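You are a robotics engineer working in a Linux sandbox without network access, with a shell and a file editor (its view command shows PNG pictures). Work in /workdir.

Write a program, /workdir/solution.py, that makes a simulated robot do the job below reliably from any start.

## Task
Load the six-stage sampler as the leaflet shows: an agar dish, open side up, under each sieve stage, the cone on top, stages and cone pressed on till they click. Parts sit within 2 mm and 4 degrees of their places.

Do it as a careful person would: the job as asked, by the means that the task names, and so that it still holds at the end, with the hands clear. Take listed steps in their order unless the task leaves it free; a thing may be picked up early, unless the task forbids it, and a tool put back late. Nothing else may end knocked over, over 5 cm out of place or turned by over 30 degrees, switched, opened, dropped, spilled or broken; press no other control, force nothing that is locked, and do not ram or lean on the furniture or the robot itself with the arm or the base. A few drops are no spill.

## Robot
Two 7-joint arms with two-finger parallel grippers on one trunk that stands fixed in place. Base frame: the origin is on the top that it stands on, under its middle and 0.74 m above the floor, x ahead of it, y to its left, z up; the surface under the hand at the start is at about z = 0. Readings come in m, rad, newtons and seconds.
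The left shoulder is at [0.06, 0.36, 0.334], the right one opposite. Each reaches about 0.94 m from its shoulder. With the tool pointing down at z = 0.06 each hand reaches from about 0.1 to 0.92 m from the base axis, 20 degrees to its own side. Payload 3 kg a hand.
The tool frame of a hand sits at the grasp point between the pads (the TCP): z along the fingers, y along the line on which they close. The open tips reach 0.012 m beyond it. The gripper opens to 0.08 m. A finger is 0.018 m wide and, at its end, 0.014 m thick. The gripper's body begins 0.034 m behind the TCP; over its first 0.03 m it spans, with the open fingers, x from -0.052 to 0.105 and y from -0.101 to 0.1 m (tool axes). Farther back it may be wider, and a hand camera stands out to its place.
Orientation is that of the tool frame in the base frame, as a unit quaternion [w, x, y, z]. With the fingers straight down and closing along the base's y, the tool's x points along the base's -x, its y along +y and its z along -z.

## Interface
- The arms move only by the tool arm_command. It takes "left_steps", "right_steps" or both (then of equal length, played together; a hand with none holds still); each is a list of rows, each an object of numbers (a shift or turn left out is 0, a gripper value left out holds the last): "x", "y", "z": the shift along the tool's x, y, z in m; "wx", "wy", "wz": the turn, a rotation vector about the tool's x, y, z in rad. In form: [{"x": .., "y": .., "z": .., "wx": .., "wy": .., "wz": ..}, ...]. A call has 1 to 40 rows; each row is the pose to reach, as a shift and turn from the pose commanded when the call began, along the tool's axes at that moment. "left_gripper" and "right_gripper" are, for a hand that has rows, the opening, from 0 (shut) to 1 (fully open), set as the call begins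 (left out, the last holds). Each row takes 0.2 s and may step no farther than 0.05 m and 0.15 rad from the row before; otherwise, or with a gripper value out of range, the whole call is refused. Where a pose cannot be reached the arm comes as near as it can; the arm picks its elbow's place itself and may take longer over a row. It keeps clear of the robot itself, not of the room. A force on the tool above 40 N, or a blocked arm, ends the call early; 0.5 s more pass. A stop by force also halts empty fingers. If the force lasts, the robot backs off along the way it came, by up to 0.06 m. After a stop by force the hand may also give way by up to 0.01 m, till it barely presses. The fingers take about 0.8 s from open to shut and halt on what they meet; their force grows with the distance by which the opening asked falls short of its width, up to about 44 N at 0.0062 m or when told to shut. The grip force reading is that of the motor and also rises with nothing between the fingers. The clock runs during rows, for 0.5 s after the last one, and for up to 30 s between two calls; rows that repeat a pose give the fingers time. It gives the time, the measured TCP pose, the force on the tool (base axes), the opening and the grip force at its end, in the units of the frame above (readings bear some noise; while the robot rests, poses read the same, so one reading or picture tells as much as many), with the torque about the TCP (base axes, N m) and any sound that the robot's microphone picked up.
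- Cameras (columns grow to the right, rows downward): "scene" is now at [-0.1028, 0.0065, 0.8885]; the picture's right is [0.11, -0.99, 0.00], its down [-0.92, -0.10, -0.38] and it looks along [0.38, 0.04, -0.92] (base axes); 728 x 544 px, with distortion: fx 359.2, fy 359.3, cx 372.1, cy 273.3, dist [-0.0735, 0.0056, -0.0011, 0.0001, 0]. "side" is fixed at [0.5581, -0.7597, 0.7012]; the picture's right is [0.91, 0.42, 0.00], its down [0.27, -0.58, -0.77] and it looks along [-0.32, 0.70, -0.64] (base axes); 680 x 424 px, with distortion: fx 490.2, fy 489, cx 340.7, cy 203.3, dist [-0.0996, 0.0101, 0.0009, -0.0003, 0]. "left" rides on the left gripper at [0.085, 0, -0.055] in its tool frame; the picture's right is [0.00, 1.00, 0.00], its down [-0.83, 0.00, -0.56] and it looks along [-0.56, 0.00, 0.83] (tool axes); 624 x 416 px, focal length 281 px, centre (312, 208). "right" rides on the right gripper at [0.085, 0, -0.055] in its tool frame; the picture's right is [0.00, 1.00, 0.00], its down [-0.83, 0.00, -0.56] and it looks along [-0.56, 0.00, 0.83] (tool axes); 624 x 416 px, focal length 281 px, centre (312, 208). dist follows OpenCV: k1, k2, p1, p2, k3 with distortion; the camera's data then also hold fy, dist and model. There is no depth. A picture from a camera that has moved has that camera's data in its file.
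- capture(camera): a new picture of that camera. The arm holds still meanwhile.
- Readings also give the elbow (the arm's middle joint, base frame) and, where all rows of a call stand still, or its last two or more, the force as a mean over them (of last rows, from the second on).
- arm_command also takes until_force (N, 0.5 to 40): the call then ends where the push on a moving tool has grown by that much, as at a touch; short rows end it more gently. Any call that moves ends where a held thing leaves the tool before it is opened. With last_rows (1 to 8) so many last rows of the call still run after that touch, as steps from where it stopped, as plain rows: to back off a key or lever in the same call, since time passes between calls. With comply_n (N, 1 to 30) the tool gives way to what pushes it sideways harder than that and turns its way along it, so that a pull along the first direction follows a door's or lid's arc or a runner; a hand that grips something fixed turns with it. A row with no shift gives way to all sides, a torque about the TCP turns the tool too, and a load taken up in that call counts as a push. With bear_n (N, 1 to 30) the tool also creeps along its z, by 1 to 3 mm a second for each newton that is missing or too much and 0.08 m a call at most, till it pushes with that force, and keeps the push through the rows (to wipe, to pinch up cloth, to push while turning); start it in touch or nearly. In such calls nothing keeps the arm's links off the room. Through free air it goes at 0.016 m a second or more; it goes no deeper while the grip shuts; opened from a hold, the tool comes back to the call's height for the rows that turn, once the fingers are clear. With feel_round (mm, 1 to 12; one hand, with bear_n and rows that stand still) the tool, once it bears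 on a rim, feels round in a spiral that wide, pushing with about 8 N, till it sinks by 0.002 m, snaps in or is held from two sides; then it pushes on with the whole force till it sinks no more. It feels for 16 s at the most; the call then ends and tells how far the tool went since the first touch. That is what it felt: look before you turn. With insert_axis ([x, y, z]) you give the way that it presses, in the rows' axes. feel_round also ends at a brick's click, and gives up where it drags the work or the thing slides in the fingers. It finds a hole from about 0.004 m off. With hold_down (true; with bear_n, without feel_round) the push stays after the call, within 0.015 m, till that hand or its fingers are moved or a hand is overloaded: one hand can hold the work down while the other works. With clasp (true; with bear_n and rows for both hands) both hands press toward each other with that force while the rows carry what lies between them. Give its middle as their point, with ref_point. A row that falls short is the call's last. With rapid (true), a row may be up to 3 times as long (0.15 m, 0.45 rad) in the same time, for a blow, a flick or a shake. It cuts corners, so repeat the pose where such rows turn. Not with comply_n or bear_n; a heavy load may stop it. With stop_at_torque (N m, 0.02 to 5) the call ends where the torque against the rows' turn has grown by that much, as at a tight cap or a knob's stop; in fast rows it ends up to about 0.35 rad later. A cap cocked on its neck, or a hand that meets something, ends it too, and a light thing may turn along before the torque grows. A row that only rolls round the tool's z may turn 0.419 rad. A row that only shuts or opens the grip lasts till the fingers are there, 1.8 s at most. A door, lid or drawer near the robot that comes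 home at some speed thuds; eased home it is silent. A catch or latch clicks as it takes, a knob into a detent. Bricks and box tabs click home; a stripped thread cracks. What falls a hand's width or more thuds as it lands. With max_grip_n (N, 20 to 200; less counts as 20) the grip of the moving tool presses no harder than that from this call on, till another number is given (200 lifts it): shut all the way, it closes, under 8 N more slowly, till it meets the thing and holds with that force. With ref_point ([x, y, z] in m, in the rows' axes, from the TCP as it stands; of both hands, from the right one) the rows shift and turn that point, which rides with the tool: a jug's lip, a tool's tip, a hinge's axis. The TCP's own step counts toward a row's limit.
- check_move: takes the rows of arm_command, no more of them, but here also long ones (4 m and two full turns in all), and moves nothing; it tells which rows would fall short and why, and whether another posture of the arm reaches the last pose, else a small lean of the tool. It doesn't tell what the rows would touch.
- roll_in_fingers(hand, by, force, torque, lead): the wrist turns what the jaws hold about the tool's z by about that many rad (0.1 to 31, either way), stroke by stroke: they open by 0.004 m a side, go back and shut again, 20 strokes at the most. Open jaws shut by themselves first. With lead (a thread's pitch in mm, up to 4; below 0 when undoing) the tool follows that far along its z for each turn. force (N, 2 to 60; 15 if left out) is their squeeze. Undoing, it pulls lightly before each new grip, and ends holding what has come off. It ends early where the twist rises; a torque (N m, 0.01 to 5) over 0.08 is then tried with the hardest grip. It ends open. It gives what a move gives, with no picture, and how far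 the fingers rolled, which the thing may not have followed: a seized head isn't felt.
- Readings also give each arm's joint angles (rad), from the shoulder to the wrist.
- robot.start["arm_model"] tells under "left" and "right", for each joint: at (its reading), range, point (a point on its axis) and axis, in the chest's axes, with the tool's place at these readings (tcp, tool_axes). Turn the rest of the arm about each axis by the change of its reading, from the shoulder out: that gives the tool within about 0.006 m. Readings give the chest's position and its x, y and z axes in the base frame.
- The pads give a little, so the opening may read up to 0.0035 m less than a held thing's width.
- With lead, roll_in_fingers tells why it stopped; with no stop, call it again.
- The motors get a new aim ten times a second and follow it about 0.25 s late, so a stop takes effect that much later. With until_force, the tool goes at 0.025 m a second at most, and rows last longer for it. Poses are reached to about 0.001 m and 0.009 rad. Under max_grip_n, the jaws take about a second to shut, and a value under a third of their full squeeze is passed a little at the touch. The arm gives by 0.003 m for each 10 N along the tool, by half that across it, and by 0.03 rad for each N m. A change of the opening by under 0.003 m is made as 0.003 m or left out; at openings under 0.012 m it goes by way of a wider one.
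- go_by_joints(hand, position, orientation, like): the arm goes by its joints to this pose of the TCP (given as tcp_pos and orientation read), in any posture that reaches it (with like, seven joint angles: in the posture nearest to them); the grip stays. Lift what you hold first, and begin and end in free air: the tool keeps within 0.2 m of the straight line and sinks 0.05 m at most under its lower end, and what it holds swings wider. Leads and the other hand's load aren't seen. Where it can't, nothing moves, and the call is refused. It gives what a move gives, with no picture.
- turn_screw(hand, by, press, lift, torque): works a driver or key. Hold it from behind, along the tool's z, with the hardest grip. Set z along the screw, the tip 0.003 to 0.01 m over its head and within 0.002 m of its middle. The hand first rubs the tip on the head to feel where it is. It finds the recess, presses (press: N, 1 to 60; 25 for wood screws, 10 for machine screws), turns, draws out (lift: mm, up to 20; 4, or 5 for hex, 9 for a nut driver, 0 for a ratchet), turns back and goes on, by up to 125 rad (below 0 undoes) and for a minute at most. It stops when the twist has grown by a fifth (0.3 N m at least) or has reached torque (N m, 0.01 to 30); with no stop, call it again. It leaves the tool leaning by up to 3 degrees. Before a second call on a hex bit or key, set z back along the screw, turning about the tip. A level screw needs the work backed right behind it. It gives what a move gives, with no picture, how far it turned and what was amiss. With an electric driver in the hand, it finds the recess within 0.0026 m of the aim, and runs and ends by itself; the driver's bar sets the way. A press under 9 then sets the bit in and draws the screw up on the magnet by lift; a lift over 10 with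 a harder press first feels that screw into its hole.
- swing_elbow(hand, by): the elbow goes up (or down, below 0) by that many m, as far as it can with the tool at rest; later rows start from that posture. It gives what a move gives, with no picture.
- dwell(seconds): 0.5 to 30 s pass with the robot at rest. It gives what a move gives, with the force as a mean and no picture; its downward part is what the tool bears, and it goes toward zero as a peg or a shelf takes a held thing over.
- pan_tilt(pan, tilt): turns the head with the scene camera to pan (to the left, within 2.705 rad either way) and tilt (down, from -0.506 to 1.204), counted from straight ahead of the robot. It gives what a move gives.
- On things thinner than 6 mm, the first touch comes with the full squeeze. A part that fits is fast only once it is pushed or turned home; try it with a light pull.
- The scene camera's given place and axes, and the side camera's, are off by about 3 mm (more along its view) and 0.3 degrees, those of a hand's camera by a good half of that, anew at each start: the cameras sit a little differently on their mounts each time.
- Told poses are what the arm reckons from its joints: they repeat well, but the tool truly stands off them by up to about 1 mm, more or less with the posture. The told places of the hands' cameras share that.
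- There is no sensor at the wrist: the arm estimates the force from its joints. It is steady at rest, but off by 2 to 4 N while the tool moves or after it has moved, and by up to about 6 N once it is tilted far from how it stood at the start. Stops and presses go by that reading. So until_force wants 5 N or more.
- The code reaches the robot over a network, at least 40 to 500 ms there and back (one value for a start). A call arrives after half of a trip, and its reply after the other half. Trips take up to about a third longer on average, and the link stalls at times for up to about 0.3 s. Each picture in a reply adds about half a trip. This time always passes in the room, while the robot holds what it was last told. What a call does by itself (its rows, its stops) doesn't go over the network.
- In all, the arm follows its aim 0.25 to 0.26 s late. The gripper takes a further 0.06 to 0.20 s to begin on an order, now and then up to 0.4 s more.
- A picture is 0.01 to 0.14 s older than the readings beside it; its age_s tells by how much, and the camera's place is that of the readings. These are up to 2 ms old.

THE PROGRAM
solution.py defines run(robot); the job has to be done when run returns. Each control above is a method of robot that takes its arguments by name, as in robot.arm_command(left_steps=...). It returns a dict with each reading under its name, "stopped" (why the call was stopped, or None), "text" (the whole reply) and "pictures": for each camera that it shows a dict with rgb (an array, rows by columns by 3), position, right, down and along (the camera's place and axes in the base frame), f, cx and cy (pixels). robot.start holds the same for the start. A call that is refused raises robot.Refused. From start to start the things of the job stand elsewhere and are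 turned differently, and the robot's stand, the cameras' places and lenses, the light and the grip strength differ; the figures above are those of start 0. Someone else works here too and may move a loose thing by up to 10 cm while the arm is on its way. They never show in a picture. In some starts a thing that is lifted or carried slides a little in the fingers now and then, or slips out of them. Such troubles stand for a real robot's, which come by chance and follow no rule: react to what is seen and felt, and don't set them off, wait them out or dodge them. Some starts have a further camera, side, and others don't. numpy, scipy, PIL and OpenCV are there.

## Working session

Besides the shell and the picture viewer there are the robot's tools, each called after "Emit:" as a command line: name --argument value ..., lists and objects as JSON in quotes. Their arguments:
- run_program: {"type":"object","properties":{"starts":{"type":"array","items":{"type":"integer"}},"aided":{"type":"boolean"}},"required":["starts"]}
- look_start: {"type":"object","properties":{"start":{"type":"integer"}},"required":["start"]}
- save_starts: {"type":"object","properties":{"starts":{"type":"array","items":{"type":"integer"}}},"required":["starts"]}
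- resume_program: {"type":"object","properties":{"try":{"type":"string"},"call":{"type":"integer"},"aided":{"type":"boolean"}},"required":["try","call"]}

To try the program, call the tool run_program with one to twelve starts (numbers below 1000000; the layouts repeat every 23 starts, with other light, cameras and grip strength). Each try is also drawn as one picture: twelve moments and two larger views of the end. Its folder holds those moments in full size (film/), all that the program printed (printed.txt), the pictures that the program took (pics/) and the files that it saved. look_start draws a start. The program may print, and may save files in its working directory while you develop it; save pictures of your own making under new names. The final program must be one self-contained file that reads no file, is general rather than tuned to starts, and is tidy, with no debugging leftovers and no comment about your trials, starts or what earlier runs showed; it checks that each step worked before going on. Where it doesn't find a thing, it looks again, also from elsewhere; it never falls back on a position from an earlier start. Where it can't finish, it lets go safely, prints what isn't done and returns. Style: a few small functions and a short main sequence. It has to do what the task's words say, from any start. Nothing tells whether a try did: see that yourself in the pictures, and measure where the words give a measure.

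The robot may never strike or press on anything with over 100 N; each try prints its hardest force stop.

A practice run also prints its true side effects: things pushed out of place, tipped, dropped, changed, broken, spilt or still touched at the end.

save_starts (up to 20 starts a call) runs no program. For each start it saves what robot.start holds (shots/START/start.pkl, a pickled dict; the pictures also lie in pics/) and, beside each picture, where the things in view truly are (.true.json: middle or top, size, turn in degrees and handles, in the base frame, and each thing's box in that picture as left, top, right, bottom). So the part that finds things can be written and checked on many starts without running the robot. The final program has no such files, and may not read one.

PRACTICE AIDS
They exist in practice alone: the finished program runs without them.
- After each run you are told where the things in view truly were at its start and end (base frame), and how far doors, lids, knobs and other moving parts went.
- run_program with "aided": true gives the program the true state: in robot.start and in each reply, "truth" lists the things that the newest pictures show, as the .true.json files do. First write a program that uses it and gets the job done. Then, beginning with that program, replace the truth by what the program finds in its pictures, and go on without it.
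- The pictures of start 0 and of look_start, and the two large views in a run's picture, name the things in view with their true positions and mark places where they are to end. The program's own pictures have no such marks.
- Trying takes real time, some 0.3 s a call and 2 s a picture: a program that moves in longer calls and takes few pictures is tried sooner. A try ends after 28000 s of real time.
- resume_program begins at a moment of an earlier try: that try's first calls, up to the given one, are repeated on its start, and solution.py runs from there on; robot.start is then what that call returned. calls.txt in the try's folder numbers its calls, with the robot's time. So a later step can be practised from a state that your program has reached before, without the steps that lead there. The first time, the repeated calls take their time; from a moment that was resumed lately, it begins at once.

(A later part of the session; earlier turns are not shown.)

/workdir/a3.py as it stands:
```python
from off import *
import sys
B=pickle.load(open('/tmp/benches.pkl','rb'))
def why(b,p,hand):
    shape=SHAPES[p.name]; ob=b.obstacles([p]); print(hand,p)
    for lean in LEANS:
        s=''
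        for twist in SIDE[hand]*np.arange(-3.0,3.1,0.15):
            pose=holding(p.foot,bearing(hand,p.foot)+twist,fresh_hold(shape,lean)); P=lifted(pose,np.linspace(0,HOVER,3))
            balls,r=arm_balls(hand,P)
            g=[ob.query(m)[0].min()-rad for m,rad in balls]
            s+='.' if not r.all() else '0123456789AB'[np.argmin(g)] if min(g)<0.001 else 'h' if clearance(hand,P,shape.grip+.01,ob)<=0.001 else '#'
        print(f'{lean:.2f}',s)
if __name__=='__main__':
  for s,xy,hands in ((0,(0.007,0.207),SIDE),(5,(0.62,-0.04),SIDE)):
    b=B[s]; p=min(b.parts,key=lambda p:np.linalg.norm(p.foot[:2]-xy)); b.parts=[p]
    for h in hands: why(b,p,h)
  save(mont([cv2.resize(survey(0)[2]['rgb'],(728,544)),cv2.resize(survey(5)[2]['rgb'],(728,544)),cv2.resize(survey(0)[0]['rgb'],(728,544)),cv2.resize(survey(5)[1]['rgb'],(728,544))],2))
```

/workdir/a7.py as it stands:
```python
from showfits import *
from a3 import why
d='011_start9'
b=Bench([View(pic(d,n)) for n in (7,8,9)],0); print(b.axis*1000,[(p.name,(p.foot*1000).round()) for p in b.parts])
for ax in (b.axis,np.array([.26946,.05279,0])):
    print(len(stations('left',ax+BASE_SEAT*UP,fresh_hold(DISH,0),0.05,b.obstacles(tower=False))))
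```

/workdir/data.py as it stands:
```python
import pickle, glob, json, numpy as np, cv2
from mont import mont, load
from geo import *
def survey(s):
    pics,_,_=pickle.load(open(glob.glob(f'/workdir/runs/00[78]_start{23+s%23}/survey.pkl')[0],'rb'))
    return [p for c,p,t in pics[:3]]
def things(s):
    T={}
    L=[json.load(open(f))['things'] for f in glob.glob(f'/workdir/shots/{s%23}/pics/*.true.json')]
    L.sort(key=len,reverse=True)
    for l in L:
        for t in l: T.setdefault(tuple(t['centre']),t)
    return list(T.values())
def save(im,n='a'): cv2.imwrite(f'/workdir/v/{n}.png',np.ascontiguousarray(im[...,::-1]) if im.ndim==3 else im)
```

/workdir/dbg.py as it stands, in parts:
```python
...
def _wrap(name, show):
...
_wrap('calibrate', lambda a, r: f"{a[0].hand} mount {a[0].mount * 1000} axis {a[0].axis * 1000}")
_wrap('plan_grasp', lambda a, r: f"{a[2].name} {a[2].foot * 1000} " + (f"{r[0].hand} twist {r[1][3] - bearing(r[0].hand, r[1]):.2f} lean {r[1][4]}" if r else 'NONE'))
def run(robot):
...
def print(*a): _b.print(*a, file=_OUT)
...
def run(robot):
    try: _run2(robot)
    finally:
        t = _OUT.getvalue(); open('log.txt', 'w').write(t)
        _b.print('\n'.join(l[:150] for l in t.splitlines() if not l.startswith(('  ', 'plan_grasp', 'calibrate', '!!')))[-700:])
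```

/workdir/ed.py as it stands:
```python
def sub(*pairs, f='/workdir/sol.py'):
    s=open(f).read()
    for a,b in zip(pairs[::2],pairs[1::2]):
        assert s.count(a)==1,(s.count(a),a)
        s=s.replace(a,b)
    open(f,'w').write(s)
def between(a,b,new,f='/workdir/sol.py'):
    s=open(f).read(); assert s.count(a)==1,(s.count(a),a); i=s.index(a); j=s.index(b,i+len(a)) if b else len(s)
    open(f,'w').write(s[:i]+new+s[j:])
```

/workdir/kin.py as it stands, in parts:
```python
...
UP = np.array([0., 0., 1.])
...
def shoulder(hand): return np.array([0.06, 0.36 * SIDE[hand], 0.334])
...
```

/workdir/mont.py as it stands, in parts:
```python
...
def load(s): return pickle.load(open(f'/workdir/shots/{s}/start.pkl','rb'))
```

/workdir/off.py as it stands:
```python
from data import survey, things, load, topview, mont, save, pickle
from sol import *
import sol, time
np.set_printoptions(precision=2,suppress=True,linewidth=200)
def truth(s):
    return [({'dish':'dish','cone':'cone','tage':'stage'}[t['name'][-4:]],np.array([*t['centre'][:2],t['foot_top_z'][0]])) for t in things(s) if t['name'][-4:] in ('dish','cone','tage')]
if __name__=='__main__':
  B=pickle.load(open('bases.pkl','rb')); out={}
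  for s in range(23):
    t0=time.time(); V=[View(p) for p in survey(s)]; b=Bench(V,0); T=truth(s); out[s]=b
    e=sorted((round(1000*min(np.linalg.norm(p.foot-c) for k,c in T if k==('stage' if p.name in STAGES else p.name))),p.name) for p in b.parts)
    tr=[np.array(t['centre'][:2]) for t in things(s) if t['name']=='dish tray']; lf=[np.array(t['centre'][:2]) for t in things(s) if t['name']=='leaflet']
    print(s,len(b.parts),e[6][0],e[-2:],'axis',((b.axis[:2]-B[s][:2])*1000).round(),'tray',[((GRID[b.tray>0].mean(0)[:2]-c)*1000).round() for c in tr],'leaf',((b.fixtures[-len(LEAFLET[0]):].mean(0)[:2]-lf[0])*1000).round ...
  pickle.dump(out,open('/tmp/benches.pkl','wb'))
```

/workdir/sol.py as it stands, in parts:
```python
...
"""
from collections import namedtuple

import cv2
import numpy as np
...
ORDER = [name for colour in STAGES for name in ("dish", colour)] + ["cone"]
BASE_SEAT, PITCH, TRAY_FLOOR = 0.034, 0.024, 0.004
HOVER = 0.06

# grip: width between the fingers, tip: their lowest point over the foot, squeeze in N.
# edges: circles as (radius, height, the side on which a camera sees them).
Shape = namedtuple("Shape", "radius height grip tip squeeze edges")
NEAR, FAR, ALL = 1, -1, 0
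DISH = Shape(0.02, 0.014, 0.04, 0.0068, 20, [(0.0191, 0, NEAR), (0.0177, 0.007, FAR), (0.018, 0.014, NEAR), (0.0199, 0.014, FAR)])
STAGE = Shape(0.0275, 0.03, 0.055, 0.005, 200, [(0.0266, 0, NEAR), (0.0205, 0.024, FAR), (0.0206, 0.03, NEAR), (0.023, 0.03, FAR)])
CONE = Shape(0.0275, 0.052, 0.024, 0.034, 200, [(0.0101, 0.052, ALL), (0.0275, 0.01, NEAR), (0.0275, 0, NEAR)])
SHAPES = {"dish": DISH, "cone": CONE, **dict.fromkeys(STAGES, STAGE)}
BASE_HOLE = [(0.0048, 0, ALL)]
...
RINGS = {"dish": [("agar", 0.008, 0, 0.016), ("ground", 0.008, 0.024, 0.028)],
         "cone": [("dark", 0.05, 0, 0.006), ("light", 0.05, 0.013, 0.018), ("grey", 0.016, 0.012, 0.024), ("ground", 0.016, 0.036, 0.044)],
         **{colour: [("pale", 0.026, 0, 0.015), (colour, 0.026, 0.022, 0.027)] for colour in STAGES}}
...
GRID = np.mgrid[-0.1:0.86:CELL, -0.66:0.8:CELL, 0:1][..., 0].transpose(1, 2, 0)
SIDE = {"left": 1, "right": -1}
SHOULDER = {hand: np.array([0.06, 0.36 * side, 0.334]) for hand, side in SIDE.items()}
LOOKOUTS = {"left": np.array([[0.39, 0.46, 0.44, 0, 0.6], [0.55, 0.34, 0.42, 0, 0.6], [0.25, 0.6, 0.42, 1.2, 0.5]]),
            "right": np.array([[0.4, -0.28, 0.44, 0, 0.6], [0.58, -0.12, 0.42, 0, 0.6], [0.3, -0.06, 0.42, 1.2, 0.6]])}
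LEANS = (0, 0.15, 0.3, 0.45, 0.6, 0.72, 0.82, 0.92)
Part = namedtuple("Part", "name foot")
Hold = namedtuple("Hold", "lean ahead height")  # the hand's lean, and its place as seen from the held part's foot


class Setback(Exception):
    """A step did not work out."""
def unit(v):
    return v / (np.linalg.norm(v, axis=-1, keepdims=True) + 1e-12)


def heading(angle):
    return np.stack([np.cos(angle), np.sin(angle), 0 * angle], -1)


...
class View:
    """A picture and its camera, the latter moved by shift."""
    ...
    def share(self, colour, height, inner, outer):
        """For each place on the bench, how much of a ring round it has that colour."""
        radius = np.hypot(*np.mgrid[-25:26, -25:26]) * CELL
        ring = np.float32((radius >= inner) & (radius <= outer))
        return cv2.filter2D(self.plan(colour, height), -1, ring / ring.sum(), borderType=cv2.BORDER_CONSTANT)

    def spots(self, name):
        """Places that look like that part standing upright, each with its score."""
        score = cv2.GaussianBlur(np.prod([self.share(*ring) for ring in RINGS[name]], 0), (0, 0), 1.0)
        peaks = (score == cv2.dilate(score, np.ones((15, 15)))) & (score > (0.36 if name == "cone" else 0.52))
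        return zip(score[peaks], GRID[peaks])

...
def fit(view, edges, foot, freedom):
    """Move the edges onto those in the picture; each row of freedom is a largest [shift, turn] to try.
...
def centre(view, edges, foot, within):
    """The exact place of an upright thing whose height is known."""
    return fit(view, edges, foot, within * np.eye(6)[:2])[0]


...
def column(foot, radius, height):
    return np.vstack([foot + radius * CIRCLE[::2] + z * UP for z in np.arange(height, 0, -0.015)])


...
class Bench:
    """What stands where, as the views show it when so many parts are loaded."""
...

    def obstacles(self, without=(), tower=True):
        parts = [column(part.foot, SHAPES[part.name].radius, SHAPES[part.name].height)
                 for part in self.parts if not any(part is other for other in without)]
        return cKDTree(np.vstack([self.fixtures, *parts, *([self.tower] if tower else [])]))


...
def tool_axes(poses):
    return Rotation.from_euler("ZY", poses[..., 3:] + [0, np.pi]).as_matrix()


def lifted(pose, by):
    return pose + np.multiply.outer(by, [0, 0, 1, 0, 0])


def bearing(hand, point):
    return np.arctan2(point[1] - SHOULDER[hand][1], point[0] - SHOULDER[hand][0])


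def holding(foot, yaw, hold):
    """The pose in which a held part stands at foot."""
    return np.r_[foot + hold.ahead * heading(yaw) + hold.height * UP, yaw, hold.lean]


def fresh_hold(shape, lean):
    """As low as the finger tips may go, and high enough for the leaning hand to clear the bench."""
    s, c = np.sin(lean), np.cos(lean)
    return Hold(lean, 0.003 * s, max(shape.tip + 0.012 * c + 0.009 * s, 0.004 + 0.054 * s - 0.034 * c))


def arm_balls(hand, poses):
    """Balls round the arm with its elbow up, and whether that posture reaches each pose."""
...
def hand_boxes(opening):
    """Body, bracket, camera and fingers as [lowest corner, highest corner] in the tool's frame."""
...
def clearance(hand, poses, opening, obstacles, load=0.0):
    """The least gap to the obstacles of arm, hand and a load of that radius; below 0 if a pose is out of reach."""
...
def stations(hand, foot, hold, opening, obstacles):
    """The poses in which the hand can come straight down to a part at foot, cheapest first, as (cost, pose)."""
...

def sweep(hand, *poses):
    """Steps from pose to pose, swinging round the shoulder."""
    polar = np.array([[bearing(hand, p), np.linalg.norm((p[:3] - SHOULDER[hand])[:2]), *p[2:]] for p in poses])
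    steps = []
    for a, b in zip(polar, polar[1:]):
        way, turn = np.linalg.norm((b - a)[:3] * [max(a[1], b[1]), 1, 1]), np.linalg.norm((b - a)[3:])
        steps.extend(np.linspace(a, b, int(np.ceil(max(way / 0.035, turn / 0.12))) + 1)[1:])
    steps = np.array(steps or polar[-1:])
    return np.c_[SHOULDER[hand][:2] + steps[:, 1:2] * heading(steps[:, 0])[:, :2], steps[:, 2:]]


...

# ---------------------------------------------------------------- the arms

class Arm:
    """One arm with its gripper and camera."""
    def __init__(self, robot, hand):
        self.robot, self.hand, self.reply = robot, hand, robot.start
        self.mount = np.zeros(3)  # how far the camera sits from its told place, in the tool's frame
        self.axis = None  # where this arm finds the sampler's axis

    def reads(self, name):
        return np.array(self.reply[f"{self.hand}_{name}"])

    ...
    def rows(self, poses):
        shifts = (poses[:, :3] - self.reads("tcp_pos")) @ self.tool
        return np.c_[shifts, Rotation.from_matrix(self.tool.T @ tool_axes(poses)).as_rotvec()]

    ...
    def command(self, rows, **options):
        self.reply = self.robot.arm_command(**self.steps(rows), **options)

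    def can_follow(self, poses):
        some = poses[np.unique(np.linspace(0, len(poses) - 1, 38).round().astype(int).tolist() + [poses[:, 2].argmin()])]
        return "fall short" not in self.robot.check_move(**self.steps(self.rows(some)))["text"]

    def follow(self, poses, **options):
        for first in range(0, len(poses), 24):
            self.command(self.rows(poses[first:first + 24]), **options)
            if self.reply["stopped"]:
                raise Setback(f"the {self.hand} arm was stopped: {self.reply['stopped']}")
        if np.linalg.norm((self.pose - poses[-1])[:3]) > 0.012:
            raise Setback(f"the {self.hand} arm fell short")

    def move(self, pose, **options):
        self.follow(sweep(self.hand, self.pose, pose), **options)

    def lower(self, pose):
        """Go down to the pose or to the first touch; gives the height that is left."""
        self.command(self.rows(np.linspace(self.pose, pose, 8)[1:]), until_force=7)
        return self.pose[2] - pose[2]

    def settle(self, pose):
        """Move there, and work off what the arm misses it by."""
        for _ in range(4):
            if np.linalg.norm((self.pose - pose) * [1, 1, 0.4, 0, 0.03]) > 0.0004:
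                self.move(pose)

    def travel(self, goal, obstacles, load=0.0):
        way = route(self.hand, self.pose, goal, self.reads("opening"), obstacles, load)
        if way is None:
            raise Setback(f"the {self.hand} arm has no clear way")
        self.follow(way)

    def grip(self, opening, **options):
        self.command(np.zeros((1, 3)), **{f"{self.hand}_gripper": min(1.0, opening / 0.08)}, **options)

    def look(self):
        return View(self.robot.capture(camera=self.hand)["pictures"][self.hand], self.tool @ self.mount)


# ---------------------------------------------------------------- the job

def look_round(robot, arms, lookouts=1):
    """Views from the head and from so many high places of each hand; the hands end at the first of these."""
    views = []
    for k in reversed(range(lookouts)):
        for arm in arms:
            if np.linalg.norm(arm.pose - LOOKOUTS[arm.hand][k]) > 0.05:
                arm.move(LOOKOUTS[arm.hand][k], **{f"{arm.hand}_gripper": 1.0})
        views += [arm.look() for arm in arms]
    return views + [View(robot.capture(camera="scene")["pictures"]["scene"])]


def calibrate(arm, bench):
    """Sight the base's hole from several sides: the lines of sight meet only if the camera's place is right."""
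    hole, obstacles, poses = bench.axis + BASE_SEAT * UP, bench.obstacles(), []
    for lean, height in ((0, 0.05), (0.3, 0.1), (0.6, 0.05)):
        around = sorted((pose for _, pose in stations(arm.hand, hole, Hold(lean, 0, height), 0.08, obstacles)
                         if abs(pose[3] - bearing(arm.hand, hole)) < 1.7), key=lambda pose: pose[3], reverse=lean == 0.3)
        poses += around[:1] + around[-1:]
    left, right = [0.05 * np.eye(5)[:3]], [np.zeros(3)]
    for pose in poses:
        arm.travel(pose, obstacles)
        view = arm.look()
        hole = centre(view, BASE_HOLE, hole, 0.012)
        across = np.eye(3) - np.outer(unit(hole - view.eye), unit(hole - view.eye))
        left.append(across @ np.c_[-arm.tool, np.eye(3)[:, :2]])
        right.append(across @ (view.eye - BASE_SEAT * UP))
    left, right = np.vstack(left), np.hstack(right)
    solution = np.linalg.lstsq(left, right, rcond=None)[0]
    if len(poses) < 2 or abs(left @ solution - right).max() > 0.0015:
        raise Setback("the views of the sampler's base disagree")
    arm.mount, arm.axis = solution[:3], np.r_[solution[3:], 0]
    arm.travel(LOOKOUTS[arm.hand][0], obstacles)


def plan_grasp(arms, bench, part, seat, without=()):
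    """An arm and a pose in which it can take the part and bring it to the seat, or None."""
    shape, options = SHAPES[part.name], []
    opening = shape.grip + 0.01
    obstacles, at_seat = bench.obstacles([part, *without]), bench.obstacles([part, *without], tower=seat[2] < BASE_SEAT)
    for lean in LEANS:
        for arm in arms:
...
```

```bash
cd /workdir && cat >> a7.py <<'E'
ob=b.obstacles(tower=False)
for ax in (b.axis,np.array([.26946,.05279,0])):
    P=lifted(holding(ax+BASE_SEAT*UP,bearing('left',ax),fresh_hold(DISH,0)),np.linspace(0,HOVER,3))
    print(arm_balls('left',P)[1],clearance('left',P,0.05,ob), [ob.query(m)[0].min()-r for m,r in arm_balls('left',P)[0]][-4:])
for d in np.arange(0.2,0.42,0.03):
    print(round(d,2),[int(arm_balls('left',np.array([[0.06+d,0.36,z,0,0]]))[1][0]) for z in (0.02,0.08,0.11,0.16,0.24,0.3)])
print([j['range'] for j in load(0)['arm_model']['left']['joints']] if 'joints' in load(0)['arm_model']['left'] else load(0)['arm_model']['left'])
E
python a7.py | tail -11; cat kin.py | head -40
```

```text
[ True  True  True] 0.01391691435247727 [np.float64(0.14754067706156573), np.float64(0.19975853950918898), np.float64(0.20771440859588552), np.float64(0.21568152291259912)]
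[False  True  True] -1.0 [np.float64(0.14662182887480654), np.float64(0.19972190154074787), np.float64(0.20768322604420053), np.float64(0.21566481803355803)]
0.2 [0, 0, 0, 0, 0, 0]
0.23 [0, 0, 0, 0, 0, 1]
0.26 [0, 0, 0, 0, 0, 1]
0.29 [0, 0, 0, 0, 1, 1]
0.32 [0, 1, 1, 1, 1, 1]
0.35 [0, 1, 1, 1, 1, 1]
0.38 [0, 1, 1, 1, 1, 1]
0.41 [0, 1, 1, 1, 1, 1]
{'at': [0.1302, -0.21921, 0.07121, 2.29493, 0.01815, 1.06517, 0.19199], 'range': [[-2.86234, 2.86234], [-1.72788, 1.72788], [-2.86234, 2.86234], [0.10472, 3.03687], [-2.86234, 2.86234], [-0.57596, 3.12414], [-3.64774, 2.07694]], 'point': [[0.06, 0.36, 0.0], [0.06, 0.36, 0.0], [-0.0081, 0.3689, 0.3085], [0.0708, 0.3527, 0.3264], [0.4395, 0.2798, 0.2126], [0.4395, 0.2798, 0.2126], [0.526, 0.2631, 0.1056]], 'axis': [[0.0, 0.0, -1.0], [0.1298, 0.9915, 0.0], [0.2156, -0.0282, -0.9761], [0.1983, 0.98, 0.0155], [-0.859, 0.1662, 0.4843], [0.1897, 0.9818, -0.0004], [0.0, 0.0004, 1.0]], 'slides': [False, False, False, False, False, False, False], 'tcp': [0.526, 0.263, 0.0056], 'tool_axes': [[-1.0, -0.001, 0.0], [-0.001, 1.0, -0.0004], [0.0, -0.0004, -1.0]]}
import numpy as np
UP = np.array([0., 0., 1.])
SIDE = {"left": 1, "right": -1}
UPPER, FORE, CRANK, WRIST, TOOL = 0.316, 0.384, 0.0825, 0.088, 0.207
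LIMITS = np.array([[-2.862, 2.862], [-1.727, 1.727], [-2.862, 2.862], [0.105, 3.036], [-2.862, 2.862], [-0.575, 3.124], [-3.647, 2.076]])
def shoulder(hand): return np.array([0.06, 0.36 * SIDE[hand], 0.334])
def signs(hand): return np.array([-SIDE[hand], 1] * 3 + [-SIDE[hand]])
def unit(v): return v / (np.linalg.norm(v, axis=-1, keepdims=True) + 1e-12)
def dot(a, b): return np.sum(a * b, -1, keepdims=True)
def spin(v, axis, angle): return v * np.cos(angle) + np.cross(axis, v) * np.sin(angle)
def chain(hand, q):
    q = np.atleast_2d(q) * signs(hand)
    a = [np.tile([0., 1., 0.], (len(q), 1)), np.tile(UP, (len(q), 1))]
    for i in range(7):
        a.append(spin(a[-2], a[-1], q[:, i:i + 1]))
    elbow = shoulder(hand) + UPPER * a[3] + CRANK * np.cross(a[4], a[3])
    wrist = elbow - CRANK * np.cross(a[4], a[5]) + FORE * a[5]
    tcp = wrist + WRIST * np.cross(a[7], a[6]) + TOOL * a[7]
    return a, elbow, wrist, tcp, np.stack([np.cross(a[8], a[7]), a[8], a[7]], -1)
def postures(hand, tcp, R, n=72):
    psi = np.tile(np.linspace(0, 2 * np.pi, n, endpoint=False), 4)[:, None]
    bend, flip = np.repeat([[1, 1], [1, -1], [-1, 1], [-1, -1]], n, 0).T[:, :, None]
    x, y, z = R.T
    out = np.cos(psi) * x + np.sin(psi) * y
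    span = tcp - TOOL * z - WRIST * out - shoulder(hand)
    length, upper, fore = np.sqrt(dot(span, span)), np.hypot(UPPER, CRANK), np.hypot(FORE, CRANK)
    with np.errstate(invalid="ignore"):
        opening = np.arccos((fore**2 + length**2 - upper**2) / (2 * fore * length)) + np.arctan2(CRANK, FORE)
        angle = np.arctan2(dot(span, z), dot(span, out)) + bend * np.arccos(length * np.cos(opening) / np.hypot(dot(span, z), dot(span, out)))
    a5 = np.cos(angle) * out + np.sin(angle) * z
    a4 = unit(np.cross(span, a5))
    a3 = spin(unit(span - FORE * a5 + CRANK * np.cross(a4, a5)), a4, -np.arctan2(CRANK, UPPER))
    a = [np.array([0., 1., 0.]), UP, flip * unit(np.cross(UP, a3)), a3, a4, a5, np.cross(out, z), z, y]
    q = np.hstack([np.arctan2(dot(np.cross(a[i], a[i + 2]), a[i + 1]), dot(a[i], a[i + 2])) for i in range(7)]) * signs(hand)
    q[:, 6] -= 2 * np.pi * (q[:, 6] > LIMITS[6, 1])
    return q[np.all((q > LIMITS[:, 0] + 0.02) & (q < LIMITS[:, 1] - 0.02), 1)]
def balls(hand, q):
    a, E, W, T, R = chain(hand, q)
    S = shoulder(hand) + 0 * E; s = -SIDE[hand]; x, y, z = R[..., 0], R[..., 1], R[..., 2]
    G = {}
```

```bash
cd /workdir && cp sol.py sol_v1.py && python - <<'E'
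from ed import *
sub("CONE = Shape(0.0275, 0.052, 0.024, 0.034, 200, [(0.0101, 0.052, ALL), (0.0275, 0.01, NEAR), (0.0275, 0, NEAR)])",
"CONE = Shape(0.0275, 0.052, 0.025, 0.034, 200,\n             [(0.0101, 0.052, ALL), (0.0125, 0.052, ALL), (0.0125, 0.032, NEAR), (0.0275, 0.012, NEAR), (0.027, 0, NEAR)])",
"from collections import namedtuple\n","from collections import namedtuple\nfrom itertools import islice\n",
'Hold = namedtuple("Hold", "lean ahead height")  # the hand\'s lean, and its place as seen from the held part\'s foot\n',
'Hold = namedtuple("Hold", "lean ahead height")  # the hand\'s lean, and its place as seen from the held part\'s foot\nPlan = namedtuple("Plan", "arm part take target yaw")\n',
'''    def spots(self, name):
        """Places that look like that part standing upright, each with its score."""
        score = cv2.GaussianBlur(np.prod([self.share(*ring) for ring in RINGS[name]], 0), (0, 0), 1.0)
''','''    def spots(self, name, level=0.0):
        """Places that look like that part standing upright at that height, each with its score."""
        shares = [self.share(colour, level + height, *radii) for colour, height, *radii in RINGS[name]
                  if colour != "ground" or level < BASE_SEAT]
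        score = cv2.GaussianBlur(np.prod(shares, 0), (0, 0), 1.0)
''',
'''    def obstacles(self, without=(), tower=True):''','''    def free_places(self, near, away_from):
        """Roomy places on the bare bench in easy reach, the nearest first."""
        places = GRID[::20, ::20][cv2.erode(np.uint8(self.top & (self.bare > 0.5)), np.ones((41, 41)))[::20, ::20] > 0]
        reach = np.min([np.linalg.norm((places - shoulder)[:, :2], axis=1) for shoulder in SHOULDER.values()], 0)
        room = np.minimum(self.obstacles().query(places + 0.02 * UP)[0], np.linalg.norm(places - away_from, axis=1) / 2)
        cost = np.linalg.norm(places - near, axis=1) + 8 * np.maximum(0.09 - room, 0) + 4 * np.maximum(abs(reach - 0.41) - 0.1, 0)
        return places[np.argsort(cost)]

    def obstacles(self, without=(), tower=True):''')
between("def sweep(hand","# ---------------------------------------------------------------- the arms",'''def polar(hand, pose):
    """A pose with its place as bearing and distance from the shoulder."""
    return np.r_[bearing(hand, pose), np.linalg.norm((pose[:3] - SHOULDER[hand])[:2]), pose[2:]]


def sweep(hand, *corners):
    """Steps through polar poses, so swinging round the shoulder."""
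    steps = []
    for a, b in zip(corners, corners[1:]):
        way, turn = np.linalg.norm((b - a)[:3] * [max(a[1], b[1]), 1, 1]), np.linalg.norm((b - a)[3:])
        steps.extend(np.linspace(a, b, int(np.ceil(max(way / 0.035, turn / 0.12))) + 1)[1:])
    steps = np.array(steps or corners[-1:])
    return np.c_[SHOULDER[hand][:2] + steps[:, 1:2] * heading(steps[:, 0])[:, :2], steps[:, 2:]]


def routes(hand, start, goal, opening, obstacles, load=0.0):
    """Ways from start to goal: first those that pass well clear, short and low ones foremost, then the tight ones."""
    a, b = polar(hand, start), polar(hand, goal)
    random = np.random.default_rng(0)
    detours = [[np.r_[end[:2], max(end[2], level), end[3:]] for end in (a, b)] for level in (0, 0.12, 0.18, 0.25, 0.32, 0.42)]
    for _ in range(80):
        progress = np.sort(random.uniform(-0.3, 1.3, (2, 5)).clip(0, 1), 0)
        detours.append(a + progress * (b - a) + random.random((2, 5)) ** 3 * [0, 0.08, 0.12, 0, 0])
    ways = sorted((sweep(hand, a, *detour, b) for detour in detours), key=lambda way: np.sum(1 + 500 * load * way[:, 2]))
    at_ends, tight = clearance(hand, np.array([start, goal]), opening, obstacles, load), []
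    for way in ways:
        gap = clearance(hand, way, opening, obstacles, load)
        if gap > 0.9 * (at_ends if at_ends > 0 else 0.02):
            yield way
        elif gap > 0:
            tight.append((gap, way))
    yield from (way for _, way in sorted(tight, key=lambda entry: -entry[0]))


''')
sub('''        self.axis = None  # where this arm finds the sampler's axis
''','''        self.axis = None  # where this arm finds the sampler's axis
        self.sounds = []
''',
'''        self.reply = self.robot.arm_command(**self.steps(rows), **options)
''','''        try:
            self.reply = self.robot.arm_command(**self.steps(rows), **options)
        except self.robot.Refused as why:
            raise Setback(f"a move was refused ({why})") from why
        self.sounds += str(self.reply.get("heard") or "").replace(",", " ").split()
''')
between("    def follow(self","    def grip(self",'''    def follow(self, poses, **options):
        for leg in np.array_split(poses, len(poses) // 36 + 1):
            self.command(self.rows(leg), **options)
            if self.reply["stopped"] or np.linalg.norm((self.pose - leg[-1])[:3]) > 0.012:
                raise Setback(f"the {self.hand} arm did not arrive ({self.reply['stopped'] or 'out of reach'})")

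    def move(self, pose, **options):
        self.follow(sweep(self.hand, polar(self.hand, self.pose), polar(self.hand, pose)), **options)

    def lower(self, pose):
        """Go down to the pose or to the first touch; gives the height that is left."""
        self.command(self.rows(np.linspace(self.pose, pose, 6)[1:]), until_force=7)
        return self.pose[2] - pose[2]

    def settle(self, pose):
        """Move there unless something is in the way, and work off what the arm misses it by."""
        for _ in range(5):
            if np.linalg.norm((self.pose - pose) * [1, 1, 0.4, 0, 0.03]) > 0.0005:
                self.move(pose, until_force=9)

    def way(self, start, goal, obstacles, load=0.0, before=()):
        """The best of the routes that the arm can follow after the poses before it, with those; None if none."""
        for way in islice(routes(self.hand, start, goal, 0.065, obstacles, load), 3):
            if self.can_follow(np.vstack([*before, way])):
                return np.vstack([*before, way])
        return None

    def travel(self, goal, obstacles, load=0.0):
        for way in islice(routes(self.hand, self.pose, goal, self.reads("opening"), obstacles, load), 12):
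            if self.can_follow(way):
                return self.follow(way)
        raise Setback(f"the {self.hand} arm has no clear way")

    def holds(self, shape):
        return abs(self.reads("opening") - shape.grip) < 0.006

''')
between("    def way(self","    def travel(self","")
between("def look_round(robot",None,'''def look_round(robot, arms, lookouts=1):
    """Views from the head and from so many high places of each hand; the hands end at the first of these."""
    views = []
    for arm in arms:
        for lookout in LOOKOUTS[arm.hand][lookouts - 1::-1]:
            if np.linalg.norm(arm.pose - lookout) > 0.05:
                arm.move(lookout, **{f"{arm.hand}_gripper": 1.0})
            views.append(arm.look())
    return views + [View(robot.capture(camera="scene")["pictures"]["scene"])]


def withdraw(arm, obstacles):
    """Back to the lookout, if need be by way of straight up."""
    try:
        arm.travel(LOOKOUTS[arm.hand][0], obstacles)
    except Setback:
        arm.command(arm.rows(lifted(arm.pose, np.linspace(0.02, 0.1, 5))), until_force=12)
        arm.travel(LOOKOUTS[arm.hand][0], obstacles)


def calibrate(arm, bench):
    """Sight the base's hole from several sides: the lines of sight meet only if the camera's place is right."""
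    hole, obstacles, poses = bench.axis + BASE_SEAT * UP, bench.obstacles(), []
    for lean, height in ((0, 0.05), (0.3, 0.1), (0.6, 0.05)):
        around = sorted((pose for cost, pose in stations(arm.hand, hole, Hold(lean, 0, height), 0.08, obstacles) if cost < 0.32),
                        key=lambda pose: pose[3], reverse=lean == 0.3)
        poses += around[:1] + around[-1:]
    left, right = [0.05 * np.eye(5)[:3]], [np.zeros(3)]
    for pose in poses:
        with suppress(Setback):
            arm.travel(pose, obstacles)
            view = arm.look()
            hole = centre(view, BASE_HOLE, hole, 0.012)
            across = np.eye(3) - np.outer(unit(hole - view.eye), unit(hole - view.eye))
            left.append(across @ np.c_[-arm.tool, np.eye(3)[:, :2]])
            right.append(across @ (view.eye - BASE_SEAT * UP))
    withdraw(arm, obstacles)
    solution = np.linalg.lstsq(np.vstack(left), np.hstack(right), rcond=None)[0]
    if len(left) < 3 or abs(np.vstack(left) @ solution - np.hstack(right)).max() > 0.0015:
        raise Setback("the views of the sampler's base disagree")
    arm.mount, arm.axis = solution[:3], np.r_[solution[3:], 0]


def find_sampler(robot, arms):
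    """Find the sampler and let each arm measure it from close by."""
    robot.pan_tilt(pan=0.15, tilt=1.15)
    for arm in arms:
        arm.move(np.r_[arm.pose[0] - 0.03, arm.pose[1], 0.45, arm.pose[3:]])
        arm.move(LOOKOUTS[arm.hand][0])
    for lookouts in (1, 2, 3):
        bench = Bench(look_round(robot, arms, lookouts), 0)
        with suppress(Setback):
            for arm in arms:
                if arm.axis is None:
                    calibrate(arm, bench)
            axis = (arms[0].axis + arms[1].axis) / 2
            return axis, [piece + axis - bench.axis for piece in bench.sampler[1]]
    raise Setback("the sampler's base was not found")


def plan_move(arms, bench, part, target=None, without=()):
    """How an arm can bring the part to a place on the bench or, with no target, onto the sampler; None if neither can."""
    shape, options = SHAPES[part.name], []
    opening, load = shape.grip + 0.01, shape.height + 0.016
    obstacles, towerless = bench.obstacles([part, *without]), bench.obstacles([part, *without], tower=False)
    for arm in arms:
        place = arm.axis + bench.seat_height * UP if target is None else target
        stretch = 3 * max(0, polar(arm.hand, part.foot)[1] - 0.5)
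        for hold in (fresh_hold(shape, lean) for lean in LEANS):
            takes = stations(arm.hand, part.foot, hold, opening, obstacles if part.foot[2] < BASE_SEAT else towerless)
            puts = stations(arm.hand, place, hold, opening, towerless if target is None else obstacles) if takes else []
            options += [(cost + put_cost + hold.lean + stretch, Plan(arm, part, take, place, put[3]), put)
                        for cost, take in takes[:6] for put_cost, put in puts[:5:2]]
    for _, plan, put in sorted(options, key=lambda option: option[0]):
        arm, over_take, over_put = plan.arm, lifted(plan.take, HOVER), lifted(put, HOVER)
        there = next(routes(arm.hand, arm.pose, over_take, opening, obstacles), None)
        if there is not None and arm.can_follow(np.vstack([there, plan.take])):
            for onward in islice(routes(arm.hand, over_take, over_put, opening, obstacles, load), 2):
                if arm.can_follow(np.vstack([there, onward, put])):
                    return plan
    return None


def plan_room(arms, bench, part):
    """A move that frees the part: a neighbour out of the way, or else the part itself to a roomier place."""
    near = sorted(bench.parts, key=lambda other: np.linalg.norm(other.foot - part.foot))
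    count = next((k for k in range(2, 8) if plan_move(arms, bench, part, without=near[1:k])), 1)
    plans = (plan_move(arms, bench, other, place) for other in reversed(near[:count])
             for place in bench.free_places(other.foot, part.foot)[:9:3])
    return next(filter(None, plans), None)


def pick(arm, bench, part, pose):
    """Look at the part from close by and close the fingers on it."""
    shape = SHAPES[part.name]
    arm.grip(shape.grip + 0.01)
    arm.travel(lifted(pose, HOVER), bench.obstacles([part]))
    view = arm.look()
    if not any(np.linalg.norm((foot - part.foot)[:2]) < 0.014 for _, foot in view.spots(part.name, part.foot[2])):
        raise Setback("it is not where it was looked for")
    arm.settle(holding(centre(view, shape.edges, part.foot, 0.014), pose[3], fresh_hold(shape, pose[4])))
    arm.grip(0, max_grip_n=shape.squeeze)
    if not arm.holds(shape):
        raise Setback("the fingers did not close on it")


def seen_hold(arm, shape, hold):
    """How the part sits in the fingers now: as before, unless it clearly has slid."""
    if not arm.holds(shape):
        raise Setback("it left the fingers")
    view, pose = arm.look(), arm.pose
    ahead, side = heading(pose[3]), heading(pose[3] + np.pi / 2)
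    foot = pose[:3] - hold.ahead * ahead - hold.height * UP
    freedom = np.array([[*ahead, 0, 0, 0], [*UP, 0, 0, 0], [*np.cross(side, foot - pose[:3]), *side]])
    unmoved = fit(view, shape.edges, foot, freedom * [[0.0012], [0.0015], [0.02]])[2]
    foot, turn, contrast = fit(view, shape.edges, foot, freedom * [[0.01], [0.012], [0.3]])
    if contrast < 1.06 * unmoved:
        return hold
    hand = Rotation.from_rotvec(-turn).apply(pose[:3] - foot)
    return Hold(pose[4] - turn @ side, hand @ ahead, hand[2])


def seat(arm, shape, place, yaw, hold):
    """Lower the held part into its seat; where it catches on the rim, look again and try a little to and fro."""
    for offset in (0, 0, 0.0015, -0.0015, 0.003, -0.003):
        hold = seen_hold(arm, shape, hold)
        pose = holding(place + offset * heading(yaw), yaw, hold)
        with suppress(Setback):
            arm.settle(lifted(pose, 0.009))
            if arm.lower(lifted(pose, 0.0005)) < 0.0036 and arm.holds(shape):
                return
        arm.move(lifted(pose, 0.04))
    raise Setback("it keeps catching on the rim")


def press(arm, idle):
    """Push straight down with more than any click takes and ease off again, giving way to side forces."""
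    depth = arm.pose[2] - 0.006
    for goal, sign in ((PRESS, 1), (4, -1)):
        for _ in range(16):
            force = arm.reads("wrist_force") - idle
            if sign * (goal - force[2]) < 0 or (sign > 0 and arm.pose[2] < depth):
                break
            step = np.r_[0.00013 * force[:2], -sign * np.clip(0.0003 * abs(goal - force[2]), 0.001, 0.0025)]
            arm.command(np.outer([0.5, 1], step @ arm.tool))
        arm.command(np.zeros((2, 3)))


def fasten(arm, idle):
    """Press till the part has clicked, and again if a joint of the tower sprang open last."""
    for _ in range(3):
        press(arm, idle)
        if [sound for sound in arm.sounds if sound in ("snap", "pop")][-1:] == ["snap"]:
            return
    raise Setback("it did not click")


def let_go(arm, shape):
    arm.grip(max(arm.reads("opening"), shape.grip) + 0.011)
    arm.move(lifted(arm.pose, HOVER))


def set_down(arm, shape, place, yaw, hold, obstacles):
    """Stand the held part on the bench."""
    arm.travel(lifted(holding(place, yaw, hold), HOVER), obstacles, shape.height + 0.016)
    pose = holding(place, yaw, seen_hold(arm, shape, hold))
    arm.move(lifted(pose, 0.02))
    arm.lower(pose)


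def put_on(arm, shape, place, yaw, hold, obstacles):
    """Put the held part on the sampler."""
    arm.travel(lifted(holding(place, yaw, hold), HOVER), obstacles, shape.height + 0.016)
    arm.sounds.clear()
    idle = arm.reads("wrist_force")
    seat(arm, shape, place, yaw, hold)
    if shape is not DISH:
        fasten(arm, idle)


def carry_out(plan, bench):
    """Make the move; whatever comes of it, the hand ends empty at its lookout."""
    arm, part, take, target, yaw = plan
    shape, obstacles = SHAPES[part.name], bench.obstacles([part])
    hold = fresh_hold(shape, take[4])
    try:
        pick(arm, bench, part, take)
        try:
            arm.move(lifted(arm.pose, HOVER))
            (set_down if target[2] < BASE_SEAT else put_on)(arm, shape, target, yaw, hold, obstacles)
        except Setback:
            if arm.holds(shape):
                arm.move(lifted(arm.pose, 0.03))
                set_down(arm, shape, part.foot, take[3], hold, obstacles)
            raise
    finally:
        let_go(arm, shape)
        view = arm.look()
        withdraw(arm, obstacles)
    if shape is DISH and np.linalg.norm(centre(view, DISH.edges, target, 0.008) - target) > 0.0035:
        raise Setback("it does not lie in its place")


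def load_next(robot, arms, sampler, loaded):
    """Bring the next part of the leaflet onto the sampler, looking afresh after every setback."""
    name, lookouts, on_tower = ORDER[loaded], 1, False
    for _ in range(12):
        bench = Bench(look_round(robot, arms, lookouts), loaded, sampler)
        parts = sorted((part for part in bench.parts if part.name == name), key=lambda part: np.linalg.norm(part.foot - bench.axis))
        if on_tower:
            parts.insert(0, Part(name, bench.axis + (bench.seat_height + 0.002) * UP))
        plan = next(filter(None, (plan_move(arms, bench, part) for part in parts)), None)
        if not plan and lookouts > 1:
            plan = next(filter(None, (plan_room(arms, bench, part) for part in parts)), None)
        if not plan:
            if lookouts > 1:
                raise Setback("it is out of reach" if parts else "it is nowhere to be seen standing upright")
            lookouts = 3
            continue
        try:
            carry_out(plan, bench)
            if plan.target[2] >= BASE_SEAT:
                return
        except Setback as why:
            print(f"Trying again with the {name} part: {why}.")
            on_tower = not on_tower and "looked for" not in str(why)
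    raise Setback("it failed too often")


def run(robot):
    arms, loaded = [Arm(robot, hand) for hand in SIDE], 0
    try:
        sampler = find_sampler(robot, arms)
        for loaded in range(len(ORDER)):
            load_next(robot, arms, sampler, loaded)
        print("The sampler is loaded.")
    except Setback as why:
        print(f"Not loaded: {', '.join(ORDER[loaded:])}; {why}.")
''')
sub("from itertools import islice\n","from contextlib import suppress\nfrom itertools import islice\n","HOVER = 0.06\n","HOVER = 0.06\nPRESS = 29  # N\n")
E
python - <<'E'
from ed import *
sub('''_wrap('plan_grasp', lambda a, r: f"{a[2].name} {a[2].foot * 1000} " + (f"{r[0].hand} twist {r[1][3] - bearing(r[0].hand, r[1]):.2f} lean {r[1][4]}" if r else 'NONE'))''',
'''_wrap('plan_move', lambda a, r: f"{a[2].name} {a[2].foot * 1000} " + (f"{r.arm.hand} twist {r.take[3] - bearing(r.arm.hand, r.take):.2f} lean {r.take[4]} to {r.target * 1000}" if r else 'NONE'))
_wrap('seen_hold', lambda a, r: r is not a[2] and f"SLID {(np.array(r) - a[2]) * [57.3, 1000, 1000]}")
_wrap('plan_room', lambda a, r: f"for {a[2].name}: {r and r.part.name}")''',
"'plan_grasp', 'calibrate'","'plan_move', 'calibrate'",f='dbg.py')
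E
cat > t.py <<'E'
from off import *
import sys
B=pickle.load(open('/tmp/benches.pkl','rb'))
class A:
    def __init__(s,h): s.hand=h; s.pose=LOOKOUTS[h][0]
    def can_follow(s,p): return True
arms=[A('left'),A('right')]
for s in [int(a) for a in sys.argv[1:]] or range(23):
    b=B[s]; line=''; t0=time.time()
    for a in arms: a.axis=b.axis
    for k,name in enumerate(ORDER):
      b.seat_height=BASE_SEAT+PITCH*(k//2); b.tower=column(b.axis,STAGE.radius,b.seat_height+DISH.height)
      for it in range(5):
        ps=sorted((p for p in b.parts if p.name==name),key=lambda p:np.linalg.norm(p.foot-b.axis))
        r=next(filter(None,(plan_move(arms,b,p) for p in ps)),None) or next(filter(None,(plan_room(arms,b,p) for p in ps)),None)
        p=r.part if r else ps[0]
        if r:
            g=clearance(r.arm.hand,r.take[None],SHAPES[p.name].grip+.01,b.obstacles([p]))
            line+=f' {r.arm.hand[0]}{r.take[4]*10:.0f}'+(f'(g{g*1000:.0f})' if g<0.005 else '')
        else: line+=f' NONE[{name} {p.foot[:2]}]'
        b.parts=[q for q in b.parts if q is not p]
        if not r or r.target[2]>0.02: break
        b.parts.append(Part(p.name,r.target)); line+=f'[{p.name} {p.foot[:2]}->{r.target[:2]}]'
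    print(s,line,round(time.time()-t0))
E
python t.py
```

```text
0  l3 l2 r2 l4[blue [0.29 0.39]->[0.34 0.5 ]] l9 r2 l2 r3 r0 l3 l9[yellow [0.01 0.21]->[-0.1  0.1]] NONE[yellow [-0.1  0.1]] r8 l2 l0 240
1  l0 l2 r2 r3 l3 l6 r3 r0 l0 r0 r0 l3 l2 12
2  l3 l4 r3 l9 l3 l3 r0 l3 r2 l3 r2 l7 l2 9
3  l2 l2 l0 r0 r0 r0 r2 l2 r3 l2 r6 l3 l0 13
4  l0 l2 l0 r0 r0 r0 r2 l3 l0 l2 r0 l2 l2 13
5  l4 l2 r0 l2 r0 l2 r0 l2 r0 l2 NONE[dish [ 0.62 -0.04]] l6 l0 17
6  r0 l3 l3 r6(g1) l0 l2 r2 l3 r2 l2 l0 r0 l0 12
7  l0 l0 r2 l2 l2 l2 r3 l0 l0 l2 r4(g3) l0 l2 13
8  l2 r2 r0 l0 l2 l2 r2 l2 r0 l0 r3 l2 l0 13
9  l2 l2 r0 l3 l0 l0 r3 l7 r9 l2 r4 r3 r0 12
10  l2 l2 r2 r0 r0 l2 r4 l6 l6 l2 r2 l3 l2 11
11  r0 l2 l9 l2 r2 l2 l4 l0 r2 r0 r2 r0 l7 12
12  l0 l4 l6(g4) r2 l0 l2 r0 l0 l6 r0 r3 l2 l0 11
13  r0 l2 r3 l2 r2 r0 l6 l4 l2 l6 r2 r0 l0 11
14  r0 l2 r3 l3 r0 l2 l2 l2 r2 l9 r2 l3 l0 10
15  l4 l2 r0 r2 l0 l7 l4(g5) l2 l6 l3 r2 r0 r3 12
16  l3 l3 r0 r0 r2 l4 r0 l3 r3 l3 l6 l2 l2 10
17  r3 l3 l3 l3 r2 l3 r2 l3 r2 r0(g2) l7(g4) l3 l2 11
18  r9 l7 l0 r0 r0 l2 r3 l3 r4 l2 r2 l2 l2 14
19  l2 l2 r2 l0 l0 l2 r3 r0 r2 r4 r3 r0 l7 13
20  l3 l3 r0 l3 r0 l3 r3 l3 r3 l6 r2 l3 l2 11
21  l3 l2 l9 l2 r0 l2 r0 l6 l2 l2 r9 r2 l0 13
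22  l2 r0 l9 l7 r0 l2 r2 l2 r4 l3(g3) r6 l6 l8 11
```

```bash
cd /workdir && python - <<'E'
from ed import *
sub('''    """A pose with its place as bearing and distance from the shoulder."""
    return np.r_[bearing(hand, pose), np.linalg.norm((pose[:3] - SHOULDER[hand])[:2]), pose[2:]]
''','''    """A pose as seen from the shoulder: bearing, distance, height, yaw beyond the bearing, lean."""
    return np.r_[bearing(hand, pose), distance(hand, pose), pose[2], pose[3] - bearing(hand, pose), pose[4]]
''',
'''def holding(foot''','''def distance(hand, points):
    return np.linalg.norm(points[..., :2] - SHOULDER[hand][:2], axis=-1)


def holding(foot''',
"np.linalg.norm((b - a)[3:])\n","np.hypot((b - a)[[0, 3]].sum(), (b - a)[4])\n",
'''    steps = np.array(steps or corners[-1:])
    return np.c_[SHOULDER[hand][:2] + steps[:, 1:2] * heading(steps[:, 0])[:, :2], steps[:, 2:]]
''','''    swing, reach, height, twist, lean = np.transpose(steps or corners[-1:])
    return np.c_[SHOULDER[hand][:2] + reach[:, None] * heading(swing)[:, :2], height, swing + twist, lean]
''',
'''    for _ in range(80):
        progress = np.sort(random.uniform(-0.3, 1.3, (2, 5)).clip(0, 1), 0)
        detours.append(a + progress * (b - a) + random.random((2, 5)) ** 3 * [0, 0.08, 0.12, 0, 0])
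''','''    for width in np.linspace(0, 1, 120):
        progress = np.sort(random.uniform(-0.3, 1.3, (2, 5)).clip(0, 1), 0)
        detours.append(a + progress * (b - a) + width * random.uniform([-0.7, 0, 0, 0, 0], [0.7, 0.1, 0.12, 0, 0], (2, 5)))
''',
"polar(arm.hand, part.foot)[1]","distance(arm.hand, part.foot)",
'''        places = GRID[::20, ::20][cv2.erode(np.uint8(self.top & (self.bare > 0.5)), np.ones((41, 41)))[::20, ::20] > 0]
        reach = np.min([np.linalg.norm((places - shoulder)[:, :2], axis=1) for shoulder in SHOULDER.values()], 0)
''','''        free = cv2.erode(np.uint8(self.top & (self.bare > 0.5) & (GRID[..., 0] > 0.1)), np.ones((41, 41))) > 0
        places = GRID[::20, ::20][free[::20, ::20]]
        reach = np.minimum(distance("left", places), distance("right", places))
''',
"for cost, take in takes[:6] for put_cost, put in puts[:5:2]]","for cost, take in takes[:7:2] for put_cost, put in puts[:4:3]]")
E
python t.py 0; cat > a8.py <<'E'
from a3 import *
b=B[5]; p=Part('dish',np.array([.621,-.028,0])); b.parts=[p]
why(b,p,'right')
E
python a8.py
```

```text
0  l3 l2 r2 l4[blue [0.29 0.39]->[0.34 0.5 ]] l9 r2 l2 r3 r0 l3 NONE[yellow [0.01 0.21]] r8 l2 l0 93
right Part(name='dish', foot=array([ 0.62, -0.03,  0.  ]))
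0.00 hhhhhhhhhhhhhhhhhhhhhhhhhhhhhhhhhhhhhhhhh
0.15 hhhhhhhhhhhhhhhhhhhhhhhhhhhhhhhhhhhhhhhhh
0.30 .hhhhhhhhhhhhhhhhhhhhhhhhhhhhhhhhhhhhhhh.
0.45 ...hhhhhhhhhhh2211000hhhhhhhh333333333...
0.60 .....hhhhhhh3322110...hhhhh333333333.....
0.72 ......hhhhh33322.........hh33333333......
0.82 .......hhh33332...........h3333333.......
0.92 .......hhh3333.............3333333.......
```

```bash
cd /workdir && cat > a8.py <<'E'
from a3 import *
b=B[5]; p=Part('dish',np.array([.621,-.028,0])); b.parts=[p]; ob=b.obstacles([p])
low, high = hand_boxes(0.05).transpose(1, 0, 2); R=[]
for lean in (-0.3,-0.15,0,0.15,0.3):
  for yaw in np.arange(-3.1,3.1,0.1):
    pose=holding(p.foot,yaw,fresh_hold(DISH,abs(lean))._replace(lean=lean)); tool=tool_axes(pose)
    local=((ob.data-pose[:3])@tool)[:,None]; d=np.maximum(low-local,local-high).max(-1); i,j=np.unravel_index(d.argmin(),d.shape)
    R.append((round(d.min()*1000,1),lean,round(yaw,1),j,((ob.data[i]-p.foot)*1000).round()))
for r in sorted(R,key=lambda r:-r[0])[:12]: print(*r)
b=B[0]; p=min(b.parts,key=lambda p:np.linalg.norm(p.foot[:2]-(0.007,0.207))); print([(q.name,q.foot[:2]) for q in b.parts if q.name in('yellow','red','cone')]); b.parts=[q for q in b.parts if q.name in('yellow','red','cone')]
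b.seat_height=BASE_SEAT+PITCH*4; b.tower=column(b.axis,STAGE.radius,b.seat_height+DISH.height); ob=b.obstacles([p])
for lean in (0.72,0.82,0.92):
    h=fresh_hold(STAGE,lean); T=stations('left',p.foot,h,0.065,ob); P=stations('left',b.axis+b.seat_height*UP,h,0.065,b.obstacles([p],False))
    print(lean,len(T),len(P), T and next(routes('left',LOOKOUTS['left'][0],lifted(T[0][1],HOVER),0.065,ob),None) is not None)
print(b.free_places(p.foot,p.foot)[:9])
E
python a8.py
```

```text
-1.3 -0.3 -2.2 7 [-32.  11.  22.]
-2.2 -0.3 -2.1 7 [-32.  11.  22.]
-2.4 -0.15 -2.2 7 [-33.  19.  20.]
-3.3 -0.3 -2.0 7 [-33.  19.  20.]
-3.7 -0.3 -2.3 0 [ 44. -66.  66.]
-3.9 -0.15 -2.1 7 [-32.  11.  22.]
-4.2 -0.3 -1.9 7 [-32.  11.  22.]
-4.2 0 -2.1 7 [-33.  19.  20.]
-4.4 -0.15 -2.0 7 [-32.  11.  22.]
-4.7 -0.3 -1.0 7 [-27. -15.  25.]
-4.7 -0.15 -1.1 7 [-27. -15.  25.]
-4.9 -0.15 -1.9 7 [-32.  11.  22.]
[('yellow', array([0.01, 0.21])), ('red', array([0.36, 0.17])), ('cone', array([0.35, 0.07]))]
0.72 3 26 False
0.82 5 23 False
0.92 8 21 False
[[0.38 0.38 0.  ]
 [0.26 0.14 0.  ]
 [0.38 0.42 0.  ]
 [0.34 0.5  0.  ]
 [0.38 0.46 0.  ]
 [0.42 0.42 0.  ]
 [0.34 0.46 0.  ]
 [0.34 0.54 0.  ]
 [0.3  0.58 0.  ]]
```

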